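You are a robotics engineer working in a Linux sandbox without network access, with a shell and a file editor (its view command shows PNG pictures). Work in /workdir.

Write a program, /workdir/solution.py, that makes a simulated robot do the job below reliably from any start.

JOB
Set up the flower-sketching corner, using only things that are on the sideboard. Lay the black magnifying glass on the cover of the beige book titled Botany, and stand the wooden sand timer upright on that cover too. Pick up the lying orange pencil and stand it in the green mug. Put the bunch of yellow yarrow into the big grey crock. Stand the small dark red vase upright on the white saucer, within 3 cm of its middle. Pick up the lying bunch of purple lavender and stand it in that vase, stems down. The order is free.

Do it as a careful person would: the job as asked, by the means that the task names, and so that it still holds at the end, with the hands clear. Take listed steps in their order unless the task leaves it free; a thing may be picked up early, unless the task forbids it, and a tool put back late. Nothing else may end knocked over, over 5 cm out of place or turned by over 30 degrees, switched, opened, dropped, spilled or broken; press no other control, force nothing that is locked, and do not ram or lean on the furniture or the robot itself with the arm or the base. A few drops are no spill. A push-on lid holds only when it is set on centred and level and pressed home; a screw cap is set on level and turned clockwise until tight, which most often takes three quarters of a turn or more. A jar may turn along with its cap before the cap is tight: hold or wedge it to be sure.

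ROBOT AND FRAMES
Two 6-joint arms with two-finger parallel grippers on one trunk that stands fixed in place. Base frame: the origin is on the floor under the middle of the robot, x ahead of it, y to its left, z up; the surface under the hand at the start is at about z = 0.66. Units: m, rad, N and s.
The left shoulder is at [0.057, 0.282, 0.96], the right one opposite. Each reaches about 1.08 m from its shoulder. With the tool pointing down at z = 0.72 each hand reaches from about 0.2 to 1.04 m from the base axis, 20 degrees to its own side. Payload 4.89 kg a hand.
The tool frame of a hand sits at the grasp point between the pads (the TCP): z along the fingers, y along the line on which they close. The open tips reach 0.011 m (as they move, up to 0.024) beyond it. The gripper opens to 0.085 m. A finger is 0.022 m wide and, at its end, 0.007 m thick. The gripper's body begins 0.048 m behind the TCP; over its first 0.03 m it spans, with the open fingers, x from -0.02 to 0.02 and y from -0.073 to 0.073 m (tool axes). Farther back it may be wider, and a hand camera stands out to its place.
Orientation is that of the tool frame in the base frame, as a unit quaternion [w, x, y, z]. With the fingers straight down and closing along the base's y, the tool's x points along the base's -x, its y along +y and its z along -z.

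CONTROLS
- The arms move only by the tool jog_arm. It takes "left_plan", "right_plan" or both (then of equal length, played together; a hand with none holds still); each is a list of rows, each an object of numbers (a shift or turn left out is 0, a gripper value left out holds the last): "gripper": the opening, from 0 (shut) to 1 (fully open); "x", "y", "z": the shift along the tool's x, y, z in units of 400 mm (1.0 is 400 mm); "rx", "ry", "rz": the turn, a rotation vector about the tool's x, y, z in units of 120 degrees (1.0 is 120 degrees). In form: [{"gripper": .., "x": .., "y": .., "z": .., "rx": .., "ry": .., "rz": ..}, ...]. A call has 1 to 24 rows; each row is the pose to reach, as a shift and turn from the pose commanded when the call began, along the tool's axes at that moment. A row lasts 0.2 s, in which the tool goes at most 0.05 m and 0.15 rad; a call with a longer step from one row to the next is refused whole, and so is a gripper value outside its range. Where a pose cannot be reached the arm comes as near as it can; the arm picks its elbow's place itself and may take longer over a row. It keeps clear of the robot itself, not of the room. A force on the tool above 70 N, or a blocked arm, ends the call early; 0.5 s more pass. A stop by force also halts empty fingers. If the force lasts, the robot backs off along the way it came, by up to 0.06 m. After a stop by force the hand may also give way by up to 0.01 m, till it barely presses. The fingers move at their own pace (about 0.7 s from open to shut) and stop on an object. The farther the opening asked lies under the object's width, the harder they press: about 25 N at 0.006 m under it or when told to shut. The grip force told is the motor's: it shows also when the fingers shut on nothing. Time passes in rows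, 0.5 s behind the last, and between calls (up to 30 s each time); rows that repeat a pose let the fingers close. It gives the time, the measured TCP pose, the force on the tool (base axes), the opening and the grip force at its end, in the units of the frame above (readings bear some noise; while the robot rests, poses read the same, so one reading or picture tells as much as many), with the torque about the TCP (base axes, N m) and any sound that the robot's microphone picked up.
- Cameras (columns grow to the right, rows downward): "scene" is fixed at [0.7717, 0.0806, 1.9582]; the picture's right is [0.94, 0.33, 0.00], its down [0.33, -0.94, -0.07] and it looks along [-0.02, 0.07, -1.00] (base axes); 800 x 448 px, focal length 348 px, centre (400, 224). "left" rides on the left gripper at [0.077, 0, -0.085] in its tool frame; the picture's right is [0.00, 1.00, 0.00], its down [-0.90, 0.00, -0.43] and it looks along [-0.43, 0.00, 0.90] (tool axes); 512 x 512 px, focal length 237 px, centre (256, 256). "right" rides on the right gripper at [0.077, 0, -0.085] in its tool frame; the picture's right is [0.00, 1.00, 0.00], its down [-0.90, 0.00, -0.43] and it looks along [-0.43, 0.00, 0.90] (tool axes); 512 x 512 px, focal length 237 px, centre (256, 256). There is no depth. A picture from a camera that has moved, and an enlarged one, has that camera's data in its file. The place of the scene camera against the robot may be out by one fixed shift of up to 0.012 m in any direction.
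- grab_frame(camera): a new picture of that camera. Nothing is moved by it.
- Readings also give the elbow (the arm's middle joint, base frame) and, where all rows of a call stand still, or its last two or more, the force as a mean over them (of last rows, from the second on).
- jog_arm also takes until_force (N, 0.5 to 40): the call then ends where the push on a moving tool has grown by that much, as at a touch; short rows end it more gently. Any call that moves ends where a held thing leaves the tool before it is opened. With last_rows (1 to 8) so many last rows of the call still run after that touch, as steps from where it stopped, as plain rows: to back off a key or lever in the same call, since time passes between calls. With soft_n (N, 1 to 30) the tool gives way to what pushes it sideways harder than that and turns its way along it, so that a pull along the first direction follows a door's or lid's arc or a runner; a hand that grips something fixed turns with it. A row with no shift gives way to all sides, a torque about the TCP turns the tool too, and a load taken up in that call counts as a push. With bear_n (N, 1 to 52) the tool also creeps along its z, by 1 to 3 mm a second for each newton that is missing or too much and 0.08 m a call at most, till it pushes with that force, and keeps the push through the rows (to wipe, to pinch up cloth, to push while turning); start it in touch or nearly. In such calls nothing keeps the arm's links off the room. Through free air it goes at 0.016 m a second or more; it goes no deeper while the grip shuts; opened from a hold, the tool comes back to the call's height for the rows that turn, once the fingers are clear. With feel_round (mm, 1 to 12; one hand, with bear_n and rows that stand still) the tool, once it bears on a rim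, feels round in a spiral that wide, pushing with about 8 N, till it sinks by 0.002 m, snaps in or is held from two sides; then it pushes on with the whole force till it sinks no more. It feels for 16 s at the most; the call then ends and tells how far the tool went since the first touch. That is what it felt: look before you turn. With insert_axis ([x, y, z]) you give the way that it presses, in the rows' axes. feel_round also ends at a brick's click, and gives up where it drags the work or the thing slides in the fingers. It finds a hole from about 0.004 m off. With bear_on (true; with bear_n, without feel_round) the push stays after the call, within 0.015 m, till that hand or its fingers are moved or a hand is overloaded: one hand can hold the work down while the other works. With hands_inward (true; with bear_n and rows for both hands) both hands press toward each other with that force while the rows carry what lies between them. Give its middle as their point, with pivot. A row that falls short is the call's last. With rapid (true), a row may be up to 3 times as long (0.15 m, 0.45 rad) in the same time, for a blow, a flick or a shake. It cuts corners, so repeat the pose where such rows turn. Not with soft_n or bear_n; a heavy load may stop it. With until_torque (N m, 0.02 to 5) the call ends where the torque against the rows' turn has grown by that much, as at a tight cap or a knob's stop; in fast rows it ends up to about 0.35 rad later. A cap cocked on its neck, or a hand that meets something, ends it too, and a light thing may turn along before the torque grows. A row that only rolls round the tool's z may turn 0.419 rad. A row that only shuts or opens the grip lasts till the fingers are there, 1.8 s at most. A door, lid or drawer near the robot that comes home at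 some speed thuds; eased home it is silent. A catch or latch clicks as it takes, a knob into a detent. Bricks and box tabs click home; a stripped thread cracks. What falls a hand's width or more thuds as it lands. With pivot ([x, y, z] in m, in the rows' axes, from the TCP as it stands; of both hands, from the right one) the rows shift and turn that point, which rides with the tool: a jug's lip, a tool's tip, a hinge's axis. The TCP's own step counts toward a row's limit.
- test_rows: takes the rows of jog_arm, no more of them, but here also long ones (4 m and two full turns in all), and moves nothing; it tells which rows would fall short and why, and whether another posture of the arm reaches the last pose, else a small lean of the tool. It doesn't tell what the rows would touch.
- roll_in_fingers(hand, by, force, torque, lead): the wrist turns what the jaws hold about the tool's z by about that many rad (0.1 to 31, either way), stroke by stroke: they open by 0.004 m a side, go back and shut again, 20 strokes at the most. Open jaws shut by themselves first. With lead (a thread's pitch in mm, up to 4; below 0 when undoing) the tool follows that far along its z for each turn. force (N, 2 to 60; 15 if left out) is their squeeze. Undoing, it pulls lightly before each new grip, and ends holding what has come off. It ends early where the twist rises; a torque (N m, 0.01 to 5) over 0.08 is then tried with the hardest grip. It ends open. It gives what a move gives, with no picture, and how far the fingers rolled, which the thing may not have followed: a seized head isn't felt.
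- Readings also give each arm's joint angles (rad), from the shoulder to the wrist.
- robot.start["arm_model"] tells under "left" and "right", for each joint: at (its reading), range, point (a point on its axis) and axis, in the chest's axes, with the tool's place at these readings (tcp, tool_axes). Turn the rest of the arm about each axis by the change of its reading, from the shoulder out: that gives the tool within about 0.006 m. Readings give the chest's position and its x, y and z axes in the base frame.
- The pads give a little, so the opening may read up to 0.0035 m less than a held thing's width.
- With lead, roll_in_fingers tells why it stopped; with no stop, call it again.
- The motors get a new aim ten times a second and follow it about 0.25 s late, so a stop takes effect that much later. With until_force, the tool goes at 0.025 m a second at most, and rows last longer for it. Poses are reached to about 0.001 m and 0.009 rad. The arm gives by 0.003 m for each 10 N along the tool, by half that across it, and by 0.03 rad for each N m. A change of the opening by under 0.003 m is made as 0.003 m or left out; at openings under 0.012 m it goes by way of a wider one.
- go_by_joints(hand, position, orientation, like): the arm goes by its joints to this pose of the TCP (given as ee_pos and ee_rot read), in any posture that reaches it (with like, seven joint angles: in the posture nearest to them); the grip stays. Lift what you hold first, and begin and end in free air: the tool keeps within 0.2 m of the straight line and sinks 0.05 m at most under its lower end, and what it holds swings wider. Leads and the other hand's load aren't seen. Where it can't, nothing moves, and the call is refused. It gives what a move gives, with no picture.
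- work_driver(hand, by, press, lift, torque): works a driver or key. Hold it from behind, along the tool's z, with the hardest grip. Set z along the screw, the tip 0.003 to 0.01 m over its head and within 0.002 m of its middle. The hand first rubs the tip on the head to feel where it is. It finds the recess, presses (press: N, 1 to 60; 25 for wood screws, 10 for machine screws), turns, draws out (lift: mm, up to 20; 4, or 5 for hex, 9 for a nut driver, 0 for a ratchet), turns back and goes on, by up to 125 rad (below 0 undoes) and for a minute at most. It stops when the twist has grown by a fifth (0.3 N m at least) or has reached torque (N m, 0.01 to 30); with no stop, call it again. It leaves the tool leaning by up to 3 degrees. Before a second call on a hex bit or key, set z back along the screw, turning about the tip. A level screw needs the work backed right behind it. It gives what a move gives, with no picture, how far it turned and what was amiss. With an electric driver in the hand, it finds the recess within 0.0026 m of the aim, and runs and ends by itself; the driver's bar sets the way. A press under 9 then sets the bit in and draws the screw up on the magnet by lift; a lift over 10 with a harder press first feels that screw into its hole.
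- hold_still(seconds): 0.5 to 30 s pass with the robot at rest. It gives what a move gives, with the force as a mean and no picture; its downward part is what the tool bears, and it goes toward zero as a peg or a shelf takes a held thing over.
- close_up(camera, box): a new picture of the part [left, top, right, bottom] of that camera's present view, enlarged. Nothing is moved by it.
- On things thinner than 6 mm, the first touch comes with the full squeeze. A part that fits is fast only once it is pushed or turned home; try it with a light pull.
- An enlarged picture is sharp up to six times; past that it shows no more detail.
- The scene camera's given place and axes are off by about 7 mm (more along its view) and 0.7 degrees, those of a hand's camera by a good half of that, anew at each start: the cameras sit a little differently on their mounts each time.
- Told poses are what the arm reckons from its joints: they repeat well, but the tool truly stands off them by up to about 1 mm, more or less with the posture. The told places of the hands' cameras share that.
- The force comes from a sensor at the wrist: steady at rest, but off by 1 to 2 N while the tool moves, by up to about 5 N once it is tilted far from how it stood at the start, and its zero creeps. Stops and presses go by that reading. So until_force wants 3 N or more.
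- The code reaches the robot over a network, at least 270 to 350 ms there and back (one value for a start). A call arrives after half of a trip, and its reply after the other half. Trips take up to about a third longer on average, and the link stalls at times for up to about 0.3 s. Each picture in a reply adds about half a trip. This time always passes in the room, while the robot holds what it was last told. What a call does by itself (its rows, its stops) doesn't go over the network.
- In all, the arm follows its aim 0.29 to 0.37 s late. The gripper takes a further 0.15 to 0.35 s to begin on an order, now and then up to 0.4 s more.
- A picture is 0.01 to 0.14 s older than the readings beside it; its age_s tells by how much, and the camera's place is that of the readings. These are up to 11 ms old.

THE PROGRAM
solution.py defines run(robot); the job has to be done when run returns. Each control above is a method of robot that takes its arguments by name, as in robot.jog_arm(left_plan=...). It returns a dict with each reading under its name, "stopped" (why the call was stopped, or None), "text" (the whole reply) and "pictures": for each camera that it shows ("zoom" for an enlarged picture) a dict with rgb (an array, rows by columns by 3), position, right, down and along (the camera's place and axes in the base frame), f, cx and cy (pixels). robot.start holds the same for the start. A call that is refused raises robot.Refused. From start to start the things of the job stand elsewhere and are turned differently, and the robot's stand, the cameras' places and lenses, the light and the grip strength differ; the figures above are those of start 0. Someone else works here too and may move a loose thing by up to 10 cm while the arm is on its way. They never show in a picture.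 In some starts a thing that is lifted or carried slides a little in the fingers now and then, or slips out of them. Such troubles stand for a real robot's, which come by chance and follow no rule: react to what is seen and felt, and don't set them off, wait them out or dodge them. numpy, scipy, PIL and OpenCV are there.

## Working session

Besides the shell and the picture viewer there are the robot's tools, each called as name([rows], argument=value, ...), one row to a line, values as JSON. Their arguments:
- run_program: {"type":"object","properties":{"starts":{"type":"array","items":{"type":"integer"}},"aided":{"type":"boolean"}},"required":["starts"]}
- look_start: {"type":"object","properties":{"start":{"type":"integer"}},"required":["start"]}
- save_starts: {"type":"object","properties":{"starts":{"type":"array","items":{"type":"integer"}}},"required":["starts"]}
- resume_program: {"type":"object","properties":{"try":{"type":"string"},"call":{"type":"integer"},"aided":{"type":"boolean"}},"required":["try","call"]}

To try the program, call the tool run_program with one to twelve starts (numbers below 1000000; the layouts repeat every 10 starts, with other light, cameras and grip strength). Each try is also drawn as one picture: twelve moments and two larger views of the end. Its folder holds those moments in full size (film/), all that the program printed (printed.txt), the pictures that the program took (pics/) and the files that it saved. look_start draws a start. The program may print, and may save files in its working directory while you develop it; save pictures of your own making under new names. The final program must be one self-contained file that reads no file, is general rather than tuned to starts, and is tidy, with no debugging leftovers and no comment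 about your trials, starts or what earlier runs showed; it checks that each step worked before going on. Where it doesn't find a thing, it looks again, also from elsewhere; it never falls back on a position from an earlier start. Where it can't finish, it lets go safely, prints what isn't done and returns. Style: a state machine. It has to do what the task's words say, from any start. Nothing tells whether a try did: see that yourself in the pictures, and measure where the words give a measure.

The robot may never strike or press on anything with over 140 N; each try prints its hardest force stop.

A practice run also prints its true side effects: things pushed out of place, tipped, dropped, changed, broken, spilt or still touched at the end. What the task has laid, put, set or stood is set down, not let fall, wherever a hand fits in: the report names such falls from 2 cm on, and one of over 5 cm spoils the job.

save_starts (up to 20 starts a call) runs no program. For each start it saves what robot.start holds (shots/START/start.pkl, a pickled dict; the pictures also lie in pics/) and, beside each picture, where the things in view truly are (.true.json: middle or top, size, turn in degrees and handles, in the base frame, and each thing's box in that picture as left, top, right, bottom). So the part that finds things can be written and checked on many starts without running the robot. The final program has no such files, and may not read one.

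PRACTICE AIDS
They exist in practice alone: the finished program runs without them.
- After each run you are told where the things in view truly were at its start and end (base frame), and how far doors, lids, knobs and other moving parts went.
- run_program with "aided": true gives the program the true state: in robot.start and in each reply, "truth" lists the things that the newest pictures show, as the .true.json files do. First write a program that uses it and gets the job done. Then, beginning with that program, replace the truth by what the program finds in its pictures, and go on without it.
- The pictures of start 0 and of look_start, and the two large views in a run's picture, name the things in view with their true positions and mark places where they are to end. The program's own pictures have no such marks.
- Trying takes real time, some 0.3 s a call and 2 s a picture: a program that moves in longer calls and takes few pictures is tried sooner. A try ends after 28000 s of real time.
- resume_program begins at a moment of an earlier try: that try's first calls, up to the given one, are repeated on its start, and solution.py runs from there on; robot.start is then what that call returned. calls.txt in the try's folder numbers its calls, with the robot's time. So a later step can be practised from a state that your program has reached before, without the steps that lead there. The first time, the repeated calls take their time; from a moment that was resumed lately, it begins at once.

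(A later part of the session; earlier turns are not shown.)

```bash
cd /workdir; wc -l src/*.py; cat src/00_head.py src/10_kin.py src/20_plan.py
```

```text
   102 src/00_head.py
   132 src/10_kin.py
   195 src/20_plan.py
   226 src/30_view.py
    89 src/35_things.py
   384 src/40_find.py
   117 src/50_rig.py
   271 src/60_grasp.py
   206 src/65_crew.py
   352 src/70_job.py
  2074 total
"""Sets up the flower-sketching corner on the sideboard."""
from dataclasses import dataclass, field, replace
from enum import Enum
from itertools import combinations, islice, product

import cv2
import numpy as np
from scipy import ndimage
from scipy.optimize import least_squares
from scipy.spatial.transform import Rotation

UP = np.array([0.0, 0.0, 1.0])
ARMS = ("left", "right")


class Setback(Exception):
    """A step did not work as planned; the state machine decides what follows."""


class Missing(Setback):
    """A thing is not where it should be."""

    def __init__(self, name):
        super().__init__(f"the {name} is not where it should be")
        self.name = name


def other(arm):
    return ARMS[1 - ARMS.index(arm)]


# ---------------------------------------------------------------- geometry

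def unit(v):
    v = np.asarray(v, float)
    return v / np.linalg.norm(v, axis=-1, keepdims=True)


def heading(angle):
    return np.array([np.cos(angle), np.sin(angle), 0.0])


def azimuth(v):
    return float(np.arctan2(v[1], v[0]))


def at_height(point, z):
    return np.array([point[0], point[1], z])


def gap(a, b):
    """Horizontal distance of two points."""
    return float(np.hypot(a[0] - b[0], a[1] - b[1]))


def turn(rotvec):
    return Rotation.from_rotvec(rotvec).as_matrix()


def turn_between(a, b):
    """The shortest rotation that takes direction a to direction b."""
    axis = np.cross(a, b)
    sine = np.linalg.norm(axis)
    return np.eye(3) if sine < 1e-9 else turn(axis / sine * np.arctan2(sine, np.dot(a, b)))


def axes(z, x_hint):
    """A rotation with this z axis whose x axis is as near to the hint as can be."""
    z = unit(z)
    x = unit(x_hint - z * np.dot(x_hint, z))
    return np.column_stack([x, np.cross(z, x), z])


@dataclass(frozen=True)
class Pose:
    p: np.ndarray
    R: np.ndarray

    def __matmul__(self, other):
        return Pose(self.p + self.R @ other.p, self.R @ other.R)

    def inverse(self):
        return Pose(-self.R.T @ self.p, self.R.T)

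    def apply(self, points):
        return np.asarray(points) @ self.R.T + self.p

    def shifted(self, by):
        return Pose(self.p + by, self.R)

    def backed(self, by):
        return self.shifted(-by * self.R[:, 2])

    def line_to(self, other, step=0.01, angle=0.05):
        """Evenly spaced poses on the straight way to the other pose, without this one."""
        spin = Rotation.from_matrix(self.R.T @ other.R).as_rotvec()
        count = int(max(np.linalg.norm(other.p - self.p) / step, np.linalg.norm(spin) / angle)) + 1
        parts = np.arange(1, count + 1) / count
        turns = turn(parts[:, None] * spin)
        return [Pose(self.p + k * (other.p - self.p), self.R @ r) for k, r in zip(parts, turns)]


# ---------------------------------------------------------------- the arms

SIDE = {"left": 1.0, "right": -1.0}
UPPER_ARM, FOREARM, WRIST_OFFSET, WRIST_LINK, TOOL_LENGTH = 0.425, 0.392, 0.134, 0.1, 0.242
JOINT_LOW = np.array([-2.92, -1.60, 0.25, -1.11, -2.92, -3.02])
JOINT_HIGH = np.array([2.92, 1.90, 2.80, 4.72, 2.92, 3.02])
WRIST_BEND = 0.22           # the least distance of the fifth joint from its singular angles
FULL_OPENING = 0.085


def shoulder(arm):
    return np.array([0.06, 0.42 * SIDE[arm], 0.96])


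def arm_chain(arm, q):
    """Joint places and tool poses for rows of six joint angles."""
    q, side = np.atleast_2d(q), SIDE[arm]
    swing = -side * q[:, 0]
    ahead = np.column_stack([np.cos(swing), np.sin(swing), np.zeros(len(q))])
    inward = -side * np.cross(UP, ahead)
    cos, sin = (lambda a: np.cos(a)[:, None]), (lambda a: np.sin(a)[:, None])
    elbow = shoulder(arm) + UPPER_ARM * (ahead * sin(q[:, 1]) + UP * cos(q[:, 1]))
    bend = q[:, 1] + q[:, 2]
    forearm_end = elbow + FOREARM * (ahead * sin(bend) + UP * cos(bend))
    link = ahead * cos(bend - q[:, 3]) - UP * sin(bend - q[:, 3])
    wrist = forearm_end + WRIST_OFFSET * inward + WRIST_LINK * link
    z = inward * cos(q[:, 4]) + side * np.cross(link, inward) * sin(q[:, 4])
    x = -link * cos(q[:, 5]) + side * np.cross(z, link) * sin(q[:, 5])
    return dict(inward=inward, elbow=elbow, forearm_end=forearm_end, link=link, wrist=wrist,
                p=wrist + TOOL_LENGTH * z, R=np.stack([x, np.cross(z, x), z], axis=2))


def tool_poses(arm, q):
    chain = arm_chain(arm, q)
    return [Pose(p, R) for p, R in zip(chain["p"], chain["R"])]


def joints_for(arm, poses, flip):
    """Joint angles for the poses in one of the two wrist postures; NaN rows are out of reach."""
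    side = SIDE[arm]
    R = np.array([pose.R for pose in poses])
    x, z = R[:, :, 0], R[:, :, 2]
    reach = np.array([pose.p for pose in poses]) - TOOL_LENGTH * z - shoulder(arm)
    dot = lambda a, b: np.sum(a * b, axis=1)
    with np.errstate(invalid="ignore", divide="ignore"):
        out = np.sqrt(reach[:, 0] ** 2 + reach[:, 1] ** 2 - WRIST_OFFSET ** 2)
        swing = np.arctan2(reach[:, 1], reach[:, 0]) + np.arctan2(side * WRIST_OFFSET, out)
        ahead = np.column_stack([np.cos(swing), np.sin(swing), np.zeros(len(R))])
        inward = -side * np.cross(UP, ahead)
        q4 = flip * np.arccos(np.clip(dot(z, inward), -1, 1))
        link = side * np.cross(inward, z) / np.sin(q4)[:, None]
        far, high = out - WRIST_LINK * dot(link, ahead), reach[:, 2] - WRIST_LINK * link[:, 2]
        q2 = np.arccos((far ** 2 + high ** 2 - UPPER_ARM ** 2 - FOREARM ** 2) / (2 * UPPER_ARM * FOREARM))
        q1 = np.arctan2(far, high) - np.arctan2(FOREARM * np.sin(q2), UPPER_ARM + FOREARM * np.cos(q2))
        q3 = (q1 + q2 + np.arctan2(link[:, 2], dot(link, ahead)) + 1.3) % (2 * np.pi) - 1.3
        q5 = np.arctan2(side * dot(x, np.cross(z, link)), -dot(x, link))
        q = np.column_stack([(-side * swing + np.pi) % (2 * np.pi) - np.pi, q1, q2, q3, q4, q5])
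        good = np.all((q >= JOINT_LOW) & (q <= JOINT_HIGH), axis=1) & (np.abs(q4) > WRIST_BEND)
    q[~good] = np.nan
    return q


def joint_line(a, b, step=0.04):
    """Joint angles on the straight way from a to b, with both ends."""
    span = np.abs(b - a) @ np.array([1.0, 1.0, 0.8, 0.45, 0.4, 0.25])
    return np.linspace(a, b, int(max(span / step, np.abs(b - a).max() / 0.1)) + 2)


def finger_reach(opening):
    """How far the finger tips reach beyond the TCP."""
    return 0.024 - 0.013 * (opening / FULL_OPENING) ** 2


def finger_balls(opening):
    """Balls (x, y, z, radius) in the tool frame that cover the two pads."""
    tip, y = finger_reach(opening), opening / 2 + 0.004
    return np.array([(x, s * y, tip - back, 0.005) for s in (-1, 1) for x in (-0.0065, 0.0065)
                     for back in (0.005, 0.014, 0.024)])


def hand_balls(opening):
    """Balls in the tool frame that cover the gripper behind its pads, and the camera."""
    tip, y, part = finger_reach(opening), opening / 2, opening / FULL_OPENING
    balls = [(0, 0, z, 0.041) for z in (-0.105, -0.125, -0.15)]
    balls += [(0, -0.018, -0.078, 0.031), (0, 0.018, -0.078, 0.031)]
    balls += [(0.05, 0, -0.105, 0.018), (0.085, 0, -0.1, 0.031)]
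    for s in (-1, 1):
        balls += [(0, s * (y + 0.008), tip - 0.033, 0.014), (0, s * (y + 0.012), tip - 0.046, 0.018),
                  (0, s * (0.034 + 0.022 * part), -0.043 - 0.008 * part, 0.019),
                  (0, s * (0.046 + 0.009 * part), -0.066 - 0.006 * part, 0.02), (0, s * 0.04, -0.085, 0.02)]
    return np.array(balls)


def link_balls(arm, chain):
    """Centres and radii of balls that cover the links: first the upper arm and forearm, then the wrist."""
    inward, elbow, end, wrist = chain["inward"], chain["elbow"], chain["forearm_end"], chain["wrist"]
    base, link, z = shoulder(arm) + 0 * elbow, chain["link"], chain["R"][:, :, 2]
    rods = [(base - 0.1 * UP, base + 0.02 * UP, 0.068, 3), (base + 0.06 * inward, base + 0.15 * inward, 0.066, 2),
            (base + 0.138 * inward, elbow + 0.138 * inward, 0.055, 8), (elbow, elbow + 0.15 * inward, 0.066, 4),
            (elbow, end, 0.046, 9), (end - 0.025 * inward, end + 0.13 * inward, 0.047, 4),
            (wrist - 0.125 * link, wrist, 0.047, 4), (wrist - 0.025 * z, wrist + 0.06 * z, 0.047, 3)]
    centres = [a + k * (b - a) for a, b, _, n in rods for k in np.linspace(0, 1, n)]
    return np.stack(centres, axis=1), np.concatenate([[r] * n for _, _, r, n in rods])


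def arm_balls(arm, q, opening=FULL_OPENING):
    """Centres and radii of balls that cover a whole arm in one posture."""
    chain = arm_chain(arm, q)
    centres, radii = link_balls(arm, chain)
    hand = np.vstack([finger_balls(opening) + [0, 0, 0, 0.004], hand_balls(opening)])
    return np.vstack([centres[0], hand[:, :3] @ chain["R"][0].T + chain["p"][0]]), np.concatenate([radii, hand[:, 3]])


def blocked(eyes, targets, centres, radii):
    """For each line of sight, whether one of the balls lies on it."""
    eyes, targets = np.broadcast_arrays(np.atleast_2d(eyes), np.atleast_2d(targets))
    line, offset = (targets - eyes)[:, None], centres - eyes[:, None]
    part = np.clip((offset * line).sum(axis=2) / (line ** 2).sum(axis=2), 0, 1)
    return (np.linalg.norm(offset - part[..., None] * line, axis=2) < radii).any(axis=1)


BASE_BALLS, INNER_BALLS, MID_BALLS, LINK_BALLS = 5, 17, 26, 37      # where base, upper arm, forearm and wrist end


def beam_distance(points):
    """Distance from the robot's cross beam, its column and its mast."""
    out = np.abs(points - [0.005, 0.0, 0.765]) - [0.148, 0.558, 0.035]
    beam = np.linalg.norm(np.maximum(out, 0), axis=-1) + np.minimum(out.max(axis=-1), 0)
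    column = np.maximum(np.hypot(points[..., 0], points[..., 1]) - 0.12, points[..., 2] - 0.76)
    return np.minimum(np.minimum(beam, column), np.hypot(points[..., 0] + 0.1, points[..., 1]) - 0.035)


# ---------------------------------------------------------------- free space

@dataclass
class Board:
    """The sideboard's top: a point on its back edge, the way to the wall, and its extent."""
    origin: np.ndarray
    inward: np.ndarray
    depth: float
    ends: tuple
    z: float

    @property
    def along(self):
        return np.cross(UP, self.inward)

    def local(self, points):
        offset = np.asarray(points)[..., :2] - self.origin[:2]
        return offset @ self.along[:2], offset @ self.inward[:2]

    def point(self, u, v, height=0.0):
        return at_height(self.origin + u * self.along + v * self.inward, self.z + height)

    def inset(self, points):
        """How far points lie inside the top's edges."""
        u, v = self.local(points)
        return np.min([u - self.ends[0], self.ends[1] - u, v + self.depth, -v], axis=0)


WALL_GAP = 0.024            # between the sideboard's back edge and the wall


class Space:
    """Tells how much room one arm, with what it holds, has in given postures.

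    Obstacles are upright tubes (x, y, inner radius, outer radius, top); solid ones have a negative inner radius.
    """

    def __init__(self, board, tubes, arm, other_q, opening, load=None):
        self.board, self.arm = board, arm
        self.tubes = np.reshape(tubes, (-1, 5))
        fingers, hand = finger_balls(opening), hand_balls(opening)
        load = np.zeros((0, 4)) if load is None else load
        self.tool = np.vstack([hand, fingers, load])
        self.body = len(hand)
        self.other, self.other_radii = arm_balls(other(arm), other_q, 0.07)
        self.other_radii[:LINK_BALLS] += 0.015

    def clearance(self, centres, radii):
        """Each ball's distance from the wall and the things on the sideboard."""
        room = WALL_GAP - self.board.local(centres)[1] - radii
        if len(self.tubes):
            x, y, inner, outer, top = self.tubes.T
            low = centres[..., 2] - radii < top.max() + 0.06
            near = centres[low]
            out = np.hypot(near[:, :1] - x, near[:, 1:2] - y)
            aside, above = np.maximum(out - outer, inner - out), near[:, 2:] - top
            distance = np.hypot(np.maximum(aside, 0), np.maximum(above, 0)) + np.minimum(np.maximum(aside, above), 0)
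            room[low] = np.minimum(room[low], distance.min(axis=1) - np.broadcast_to(radii, low.shape)[low])
        return room

    @staticmethod
    def _apart(a, a_radii, b, b_radii):
        square = (a ** 2).sum(-1)[..., None] + (b ** 2).sum(-1)[..., None, :] - 2 * a @ np.swapaxes(b, -1, -2)
        return (np.sqrt(np.maximum(square, 0)) - a_radii[:, None] - b_radii).min(axis=(-1, -2))

    def hand_room(self, p, R, touching=False):
        """Room of the hand alone. When touching, the pads and the load may meet the top."""
        centres, radii = np.einsum("nij,mj->nmi", R, self.tool[:, :3]) + p[:, None], self.tool[:, 3]
        height = centres[..., 2] - radii - self.board.z
        height = height[:, :self.body] + 0.006 if touching else height
        room = np.minimum(self.clearance(centres, radii), beam_distance(centres) - radii - 0.01)
        return np.minimum(room.min(axis=1), height.min(axis=1)), centres

    def room(self, q, touching=False):
        """The least distance from anything, for each row of joint angles."""
        q = np.atleast_2d(q)
        valid = ~np.isnan(q).any(axis=1)
        result = np.full(len(q), -1.0)
        if not valid.any():
            return result
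        chain = arm_chain(self.arm, q[valid])
        room, tool = self.hand_room(chain["p"], chain["R"], touching)
        links, radii = link_balls(self.arm, chain)
        moving, sizes = links[:, BASE_BALLS:], radii[BASE_BALLS:]
        outer = np.concatenate([links[:, MID_BALLS + 4:], tool], axis=1)
        outer_radii = np.concatenate([radii[MID_BALLS + 4:], self.tool[:, 3]])
        result[valid] = np.min([
            room, self.clearance(moving, sizes).min(axis=1) - 0.008,
            (moving[..., 2] - sizes).min(axis=1) - self.board.z - 0.01,
            (beam_distance(moving) - sizes).min(axis=1) - 0.01,
            self._apart(outer, outer_radii, links[:, :INNER_BALLS], radii[:INNER_BALLS]) - 0.005,
            self._apart(tool, self.tool[:, 3], links[:, INNER_BALLS:MID_BALLS], radii[INNER_BALLS:MID_BALLS]),
            self._apart(moving, sizes, self.other, self.other_radii) - 0.012,
            self._apart(tool, self.tool[:, 3], self.other, self.other_radii) - 0.008], axis=0)
        return result

    def track(self, poses, flip, touching=False):
        """Joint angles along the poses and the least room on the way; no room where a joint would jump."""
        q = joints_for(self.arm, poses, flip)
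        if np.isnan(q).any() or (len(q) > 1 and np.abs(np.diff(q, axis=0)).max() > 0.35):
            return q, -1.0
        return q, float(self.room(q, touching).min())

    def route(self, start, goal, rng, upright=None, inset=-np.inf, margin=0.02):
        """Corners of a free way in joint space, or None.

        Upright is a tool direction that has to keep pointing up; the tool stays by inset inside the top's edges.
        """
        ends = np.array([start, goal])
        end_room = self.room(ends) - 0.002
        end_points = arm_chain(self.arm, ends)["p"]
        inset = min(inset, self.board.inset(end_points).min() - 0.015)

        def free(a, b):
            q = joint_line(a, b, 0.025)
            chain = arm_chain(self.arm, q)
            away = np.linalg.norm(chain["p"][:, None] - end_points, axis=2)
            needed = np.minimum(margin, (end_room + 0.2 * np.maximum(away - 0.02, 0)).min(axis=1))
            if upright is not None and (chain["R"] @ upright)[:, 2].min() < 0.96:
                return False
            if a[4] * b[4] < 0 and not flip_allowed(chain["p"]):
                return False
            if not self._over_board(chain["p"]).all() or self.board.inset(chain["p"]).min() < inset:
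                return False
            return all((self.room(q[k::4]) >= needed[k::4]).all() for k in range(min(4, len(q))))

        if free(start, goal):
            return [start, goal]
        trees = [[(start, None)], [(goal, None)]]
        for attempt in range(260):
            via = self._sample(ends, attempt, rng, upright)
            if via is None or self.room(via)[0] < margin:
                continue
            joined = [self._connect(tree, via, free) for tree in trees]
            if all(joined):
                return shortened(branch(trees[0])[::-1] + branch(trees[1])[1:], free)
        return None

    def _over_board(self, points):
        """Keeps the hand away from the parts of the room that were not looked at."""
        u, v = self.board.local(points)
        near = (u > self.board.ends[0] - 0.05) & (u < self.board.ends[1] - 0.1) & (v > -self.board.depth - 0.15)
        return (near | (points[:, 2] > 1.05) | (np.hypot(points[:, 0], points[:, 1]) < 0.62)) & (points[:, 0] > 0.1)

    def _sample(self, ends, attempt, rng, upright):
        """A posture to try as a corner: first straight above the ends, then ever farther afield."""
        if attempt < 6:
            q = ends[attempt % 2]
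            pose = tool_poses(self.arm, q)[0]
            pose = pose.shifted((0.07 * UP - 0.03 * self.board.inward) * (1 + attempt // 2))
        elif upright is not None or attempt % 3 == 0:
            q = ends[rng.integers(2)]
            a, b = arm_chain(self.arm, ends)["p"]
            place = a + rng.random() * (b - a) + rng.normal(0, 0.07, 3) + rng.uniform(0, 0.2) * UP
            pose = Pose(place, turn(UP * rng.normal(0, 0.8)) @ tool_poses(self.arm, q)[0].R)
        else:
            q = ends[0] + rng.random(6) * (ends[1] - ends[0]) + rng.normal(0, 0.2 + attempt / 500, 6)
            q = np.clip(q - [0, rng.uniform(0, 0.4), 0, 0, 0, 0], JOINT_LOW, JOINT_HIGH)
            same_posture = ends[0, 4] * ends[1, 4] > 0
            return None if abs(q[4]) < 0.4 or (same_posture and q[4] * ends[0, 4] < 0) else q
        q = joints_for(self.arm, [pose], np.sign(q[4]))[0]
        return None if np.isnan(q).any() else q

    @staticmethod
    def _connect(tree, via, free):
        for node in sorted(tree, key=lambda node: np.abs(node[0] - via).sum())[:3]:
            if free(node[0], via):
                tree.append((via, node))
                return True
        return False


def flip_allowed(points):
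    """A change of the wrist's posture has to keep the tool near the straight line and not let it sink."""
    straight = np.linspace(points[0], points[-1], len(points))
    return (np.linalg.norm(points - straight, axis=1).max() < 0.18
            and points[:, 2].min() > min(points[0, 2], points[-1, 2]) - 0.04)


def branch(tree):
    corners, node = [], tree[-1]
    while node:
        corners.append(node[0])
        node = node[1]
    return corners


def shortened(corners, free):
    kept, index = [corners[0]], 0
    while index < len(corners) - 1:
        index = next(k for k in range(len(corners) - 1, index, -1) if k == index + 1 or free(corners[index], corners[k]))
        kept.append(corners[index])
    return kept
```

```bash
cd /workdir; cat src/30_view.py src/35_things.py
```

```text
# ---------------------------------------------------------------- pictures

CAMERA_MOUNT = Pose(np.array([0.077, 0.0, -0.085]), axes([-0.4305, 0.0, 0.9026], np.array([0.0, 1.0, 0.0])))


@dataclass
class View:
    """A picture, the pose of its camera (x right, y down, z ahead) and how far each pixel's view is free."""
    camera: str
    rgb: np.ndarray
    pose: Pose
    f: float
    centre: np.ndarray
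    free: np.ndarray = None

    @classmethod
    def of(cls, camera, picture):
        R = axes(picture["along"], np.asarray(picture["right"], float))
        return cls(camera, np.asarray(picture["rgb"], np.uint8), Pose(np.asarray(picture["position"], float), R),
                   float(picture["f"]), np.array([picture["cx"], picture["cy"]]) - 0.5)

    @property
    def size(self):
        return np.array(self.rgb.shape[1::-1])

    def pixels(self, points):
        local = (np.asarray(points) - self.pose.p) @ self.pose.R
        return self.centre + self.f * local[..., :2] / np.maximum(local[..., 2:], 1e-4)

    def rays(self, pixels):
        flat = (np.asarray(pixels, float) - self.centre) / self.f
        return np.concatenate([flat, np.ones_like(flat[..., :1])], axis=-1) @ self.pose.R.T

    def on_plane(self, pixels, z):
        rays = self.rays(pixels)
        return self.pose.p + rays * (z - self.pose.p[2]) / np.minimum(rays[..., 2:], -1e-6)

    def grain(self, point):
        """The size of a pixel at that point."""
        return float((point - self.pose.p) @ self.pose.R[:, 2]) / self.f

    def corrected(self, error):
        return replace(self, pose=self.pose @ Pose(error[:3], turn(error[3:])))

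    def hide(self, centres, radii):
        """Notes that these balls block the view."""
        rays = unit(self.rays(np.dstack(np.meshgrid(*(np.arange(1.5, n, 4) for n in self.size))))).astype(np.float32)
        offset = (centres - self.pose.p).astype(np.float32)
        limit = np.sum(offset ** 2, axis=1) - radii.astype(np.float32) ** 2
        along = rays @ offset[limit > 0].T
        free = np.where(along > np.sqrt(limit[limit > 0]), along, 100).min(axis=2, initial=100)
        free = cv2.resize(free, tuple(map(int, self.size)), interpolation=cv2.INTER_NEAREST)
        self.free = free if self.free is None else np.minimum(self.free, free)

    def flat(self, grid, z):
        """The picture as seen from straight above, true to scale at height z, and the size of its pixels there.

        The size is infinite where the view is blocked.
        """
        corner = grid.place(0, 0, z)
        local = self.pose.R.T @ np.column_stack([grid.place(1, 0, z) - corner, grid.place(0, 1, z) - corner, corner - self.pose.p])
        warp = np.vstack([self.f * local[:2] + np.outer(self.centre, local[2]), local[2]])
        image, coarser = self.rgb, grid.step / max(self.grain(at_height(grid.middle, z)), 3e-4)
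        if coarser > 1.4:
            image = cv2.GaussianBlur(image, (0, 0), 0.4 * min(coarser, 6))
        size, flags = grid.shape[::-1], cv2.WARP_INVERSE_MAP
        rgb = cv2.warpPerspective(image, warp, size, flags=flags | cv2.INTER_LINEAR, borderMode=cv2.BORDER_REPLICATE)
        free = cv2.warpPerspective(self.free, warp, size, flags=flags | cv2.INTER_NEAREST)
        columns, rows = np.arange(size[0], dtype=np.float32), np.arange(size[1], dtype=np.float32)[:, None]
        x, y, depth = (a * columns + (b * rows + c) for a, b, c in local.astype(np.float32))
        seen = (depth > 0) & (free ** 2 > x ** 2 + y ** 2 + depth ** 2)
        return rgb.astype(np.float32), np.where(seen, depth / np.float32(self.f), np.float32(np.inf))


@dataclass
class Grid:
    """A level raster; its columns run along the direction `across`."""
    middle: np.ndarray
    half: tuple
    step: float
    across: np.ndarray = field(default_factory=lambda: heading(0.0))

    @property
    def shape(self):
        return tuple(2 * int(h / self.step) + 1 for h in self.half[::-1])

    def place(self, column, row, z):
        column, row = (np.asarray(k, float)[..., None] - n // 2 for k, n in zip((column, row), self.shape[::-1]))
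        return at_height(self.middle, z) + self.step * (column * self.across + row * np.cross(UP, self.across))

    def points(self, z):
        return self.place(*np.meshgrid(np.arange(self.shape[1]), np.arange(self.shape[0])), z)


def blur(image, sigma):
    return cv2.GaussianBlur(image.astype(np.float32), (0, 0), sigma)


def channels(rgb):
    return rgb[..., 0], rgb[..., 1], rgb[..., 2]


def ramp(values, low, high):
    """Rises from 0 at low to 1 at high."""
    return np.clip((values - low) / (high - low), 0, 1).astype(np.float32)


def saturation(rgb):
    r, g, b = channels(rgb)
    most = np.maximum(np.maximum(r, g), b)
    return (most - np.minimum(np.minimum(r, g), b)) / (most + 4)


def yellowness(rgb):
    """0 for red, 1 for yellow, more for green; shade and white glare leave it unchanged."""
    r, g, b = channels(rgb)
    return np.clip((g - b) / np.maximum(r - b, 12), -1, 2)


def is_wood(rgb):
    r, g, _ = channels(rgb)
    return (saturation(rgb) > 0.52) & (r > 1.3 * g) & (r > 45) & (yellowness(rgb) > 0.1)


# ---------------------------------------------------------------- the sideboard and the cameras' mounts

SURFACE_HEIGHT = 0.66


def find_board(views, z):
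    """Fits a rectangle to the wooden top; its far long side is the one at the wall."""
    grid = Grid(np.array([0.45, 0.1, z]), (0.9, 1.3), 0.004)
    flats = [(is_wood(rgb), np.isfinite(grain)) for rgb, grain in (view.flat(grid, z) for view in views)]
    wood = np.sum([wooden & seen for wooden, seen in flats], axis=0)
    rest = np.sum([~wooden & seen for wooden, seen in flats], axis=0)
    labels, count = ndimage.label(ndimage.binary_opening((wood > 0) & (wood >= 0.5 * rest), iterations=3))
    if count == 0:
        raise Setback("the sideboard is not in view")
    top = labels == 1 + np.argmax(np.bincount(labels.ravel())[1:])
    points = grid.points(z)
    bare = ndimage.binary_dilation((wood == 0) & (rest > 0), iterations=3)
    edge = points[top & ~ndimage.binary_erosion(top) & bare]
    angles = np.radians(np.arange(-89, 90, 0.25))
    counts = [np.bincount(np.maximum((edge @ heading(a) - 0.35) / 0.008, 0).astype(int), minlength=2)[1:] for a in angles]
    best = int(np.argmax([np.convolve(c, [1, 2, 1]).max() for c in counts]))
    inward = heading(angles[best])
    far = np.percentile(points[top] @ inward, 99) + 0.005
    for width in (0.025, 0.012, 0.007):
        line = edge[np.abs(edge @ inward - far) < width]
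        if len(line) < 40:
            raise Setback("the sideboard's back edge is not in view")
        normal = np.linalg.svd(line - line.mean(axis=0), full_matrices=False)[2][1]
        inward = unit(at_height(normal * np.sign(normal @ inward), 0))
        far = float(np.median(line @ inward))
    u, v = points[top] @ np.cross(UP, inward), points[top] @ inward - far
    rows = np.bincount((np.maximum(-v, 0) / 0.008).astype(int))
    depth = 0.008 * (1 + np.flatnonzero(rows > 0.45 * np.median(rows[:40]))[-1])
    ends = np.percentile(u, [0.1, 99.9]) + [-0.005, 0.005]
    return Board(at_height(inward * (far + 0.002), z), inward, depth, tuple(ends), z)


def board_grid(board, step, border=0.0):
    half = ((board.ends[1] - board.ends[0]) / 2 + border, board.depth / 2 + border)
    return Grid(board.point(np.mean(board.ends), -board.depth / 2), half, step, -board.along)


def wood_grain(view, grid, z):
    """The fine pattern of the top; zero where the view shows anything else or is too coarse."""
    rgb, grain = view.flat(grid, z)
    tone = np.log(rgb[..., 1] + 20)
    plain = is_wood(blur(rgb, 1)) & (np.abs(blur(tone, 1) - blur(tone, 8)) < 0.25)
    return (blur(tone, 1) - blur(tone, 5)) * ndimage.binary_erosion(plain & (grain < 0.0032), iterations=4)


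def grain_matches(a, b, grid, z, reach):
    """Points at which two views show the same patch of grain, each pair with two directions weighted by how sure it is."""
    (high, wide), found = (16, 36), []
    shared = cv2.blur(((a != 0) & (b != 0)).astype(np.float32), (2 * wide + 1, 2 * high + 1))
    b = np.pad(b, reach)
    for row in range(high, a.shape[0] - high, 20):
        for column in range(wide, a.shape[1] - wide, 36):
            if shared[row, column] < 0.8:
                continue
            patch = a[row - high:row + high + 1, column - wide:column + wide + 1]
            area = b[row - high:row + high + 2 * reach + 1, column - wide:column + wide + 2 * reach + 1]
            score = cv2.matchTemplate(area, patch, cv2.TM_CCOEFF_NORMED)
            j, i = np.unravel_index(np.argmax(score[1:-1, 1:-1]), (2 * reach - 1,) * 2)
            peak = score[j:j + 3, i:i + 3]
            slope = np.array([peak[1, 2] - peak[1, 0], peak[2, 1] - peak[0, 1]]) / 2
            twist = (peak[0, 0] + peak[2, 2] - peak[0, 2] - peak[2, 0]) / 4
            bend = -np.array([[peak[1] @ [1, -2, 1], twist], [twist, peak[:, 1] @ [1, -2, 1]]])
            strengths, directions = np.linalg.eigh(bend)
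            if peak[1, 1] < 0.7 or strengths[0] < 1e-4:
                continue
            to = np.array([column + i + 1 - reach, row + j + 1 - reach]) + np.clip(np.linalg.solve(bend, slope), -1, 1)
            ways = unit(grid.place(*directions, 0) - grid.place(0, 0, 0)) * np.sqrt(strengths / strengths[1])[:, None]
            found.append((grid.place(column, row, z), grid.place(*to, z), *ways))
    return np.reshape(found, (-1, 4, 3))


def calibrate(views, board):
    """Finds how each camera truly sits, such that the wood's grain agrees in all views."""
    cameras = sorted({view.camera for view in views})
    spread = np.concatenate([[0.012] * 3 + [0.012] * 3 if c == "scene" else [0.004] * 3 + [0.007] * 3 for c in cameras])
    state, grid, z = np.zeros(len(spread)), board_grid(board, 0.0015), board.z

    def placed(x):
        return [view.corrected(x[6 * cameras.index(view.camera):][:6]) for view in views]

    def misfit(x):
        now = placed(x)
        apart = np.concatenate([np.einsum("nk,nwk->nw", now[i].on_plane(a, z) - now[j].on_plane(b, z), ways)
                                for i, j, a, b, ways in pairs]).ravel() / (0.00025 * reach)
        return np.concatenate([apart / (1 + apart ** 2) ** 0.375, x / spread])

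    for reach in (26, 10, 4, 3):
        now, pairs = placed(state), []
        grains = [wood_grain(view, grid, z) for view in now]
        for i, j in combinations(range(len(views)), 2):
            found = [] if views[i].camera == views[j].camera == "scene" else grain_matches(grains[i], grains[j], grid, z, reach)
            if len(found):
                pairs.append((i, j, now[i].pixels(found[:, 0]), now[j].pixels(found[:, 1]), found[:, 2:]))
        if not pairs:
            raise Setback("the cameras' views do not overlap")
        state = least_squares(misfit, state, x_scale=spread, max_nfev=20).x
    return dict(zip(cameras, state.reshape(-1, 6)))
# ---------------------------------------------------------------- the things
# A standing thing's frame lies under its middle. A lying thing's frame lies on the top under its lower end (the
# magnifier's under its lens), with x along it. The book's frame lies in the middle of its cover, with y along it.

X_AXIS, Y_AXIS = heading(0.0), heading(np.pi / 2)
BOOK_SIZE, BOOK_TOP = np.array([0.171, 0.22]), 0.04
CROCK_HEIGHT, CROCK_RIM, CROCK_MOUTH, CROCK_FLOOR = 0.238, 0.091, 0.074, 0.013
MUG_HEIGHT, MUG_RIM, MUG_FLOOR = 0.095, 0.039, 0.007
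VASE_HEIGHT, VASE_LIP, VASE_BELLY, VASE_FLOOR = 0.111, 0.0178, 0.034, 0.005
TIMER_HEIGHT, TIMER_RADIUS = 0.081, 0.017
SAUCER_HEIGHT, SAUCER_RADIUS, SAUCER_FLOOR = 0.018, 0.06, 0.007
LENS_RADIUS, LENS_TO_END = 0.023, 0.081
LENGTH = {"pencil": 0.178, "lavender": 0.207, "yarrow": 0.21}
LEANING_RADIUS = {"pencil": 0.075, "lavender": 0.055, "yarrow": 0.07}
AXIS_HEIGHT = {"pencil": 0.0035, "lavender": 0.008, "yarrow": 0.012}
HEADS = np.array([0.2, 0.0, 0.018])         # the middle of the yarrow's flower heads

BODY = {name: np.array(balls, float) for name, balls in {
    "magnifier": [(*(0.018 * heading(a)[:2]), 0.004, 0.007) for a in np.arange(0, 6.2, 0.7)]
                 + [(x, 0, 0.004, 0.005) for x in np.arange(0.03, 0.08, 0.012)],
    "timer": [(0, 0, z, 0.02) for z in (0.018, 0.04, 0.063)],
    "vase": [(0, 0, 0.035, 0.035), (0, 0, 0.06, 0.026), (0, 0, 0.094, 0.02)],
    "pencil": [(x, 0, 0.0035, 0.0045) for x in np.linspace(0.004, 0.174, 12)],
    "lavender": [(x, 0, 0.008, 0.007) for x in (0.006, 0.02, 0.034, 0.048)]
                + [(x, 0, 0.012, 0.013) for x in (0.07, 0.09, 0.11, 0.13)]
                + [(x, y, 0.013, 0.014) for x in (0.155, 0.175, 0.195) for y in (-0.012, 0.012)],
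    "yarrow": [(x, 0, 0.01, 0.008) for x in (0.007, 0.022, 0.037, 0.052)]
              + [(x, y * x, 0.016, 0.012) for x in (0.08, 0.11, 0.14, 0.165) for y in (-0.14, 0.14)]
              + [(0.193, y, 0.019, 0.018) for y in np.linspace(-0.041, 0.041, 5)],
}.items()}

HOLDER = {"magnifier": "book", "timer": "book", "yarrow": "crock", "vase": "saucer", "lavender": "vase", "pencil": "mug"}
WORDS = {"magnifier": "the magnifying glass lies on the book", "timer": "the sand timer stands on the book",
         "yarrow": "the yarrow is in the crock", "vase": "the vase stands on the saucer",
         "lavender": "the lavender stands in the vase", "pencil": "the pencil stands in the mug"}


def tubes_of(name, pose):
    """Upright tubes (x, y, inner radius, outer radius, top) that cover a thing."""
    x, y, z = pose.p
    if name in BODY:
        return [(*c[:2], -1, r, c[2] + r) for c, r in zip(pose.apply(BODY[name][:, :3]), BODY[name][:, 3])]
    if name == "book":
        spots = pose.apply([(a, b, 0) for a in (-0.05, 0.05) for b in (-0.075, 0, 0.075)])
        return [(*spot[:2], -1, 0.06, z) for spot in spots]
    return {"crock": [(x, y, CROCK_MOUTH, 0.098, z + CROCK_HEIGHT)],
            "saucer": [(x, y, -1, SAUCER_RADIUS, z + SAUCER_HEIGHT)],
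            "mug": [(x, y, MUG_RIM - 0.006, MUG_RIM + 0.002, z + MUG_HEIGHT)]
                   + [(*pose.apply([out, 0, 0])[:2], -1, 0.016, z + 0.085) for out in (0.052, 0.064)]}[name]


@dataclass
class Scene:
    """What is known of the sideboard: where the things are, and tubes that cover whatever else lies on it."""
    board: Board
    things: dict = field(default_factory=dict)
    clutter: list = field(default_factory=list)
    placed: set = field(default_factory=set)

    def tubes(self, without=()):
        tubes = list(self.clutter)
        for name, pose in self.things.items():
            if name in without:
                continue
            if name in self.placed and name in LENGTH:
                x, y, z = self.things[HOLDER[name]].p
                tubes.append((x, y, -1, LEANING_RADIUS[name], z + LENGTH[name] + 0.005))
            else:
                tubes += tubes_of(name, pose)
        return tubes

    def on_cover(self, points, border=0.0):
        return bool((np.abs(self.things["book"].inverse().apply(points)[..., :2]) < BOOK_SIZE / 2 - border).all())

    def support(self, name, pose):
        """The height of what a thing at that place rests on."""
        middle = pose.apply(BODY[name][:, :3].mean(axis=0))
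        if "book" in self.things and self.on_cover(middle):
            return self.things["book"].p[2]
        on_saucer = name not in LENGTH and "saucer" in self.things and gap(middle, self.things["saucer"].p) < 0.035
        return self.board.z + SAUCER_FLOOR * on_saucer

    def rests_in_place(self, name):
        """Whether the magnifier, the timer or the vase is where the job wants it."""
        if name == "vase":
            return gap(self.things[name].p, self.things["saucer"].p) < 0.02
        return self.on_cover(self.things[name].apply(BODY[name][:, :3]), BODY[name][:, 3].max())
```

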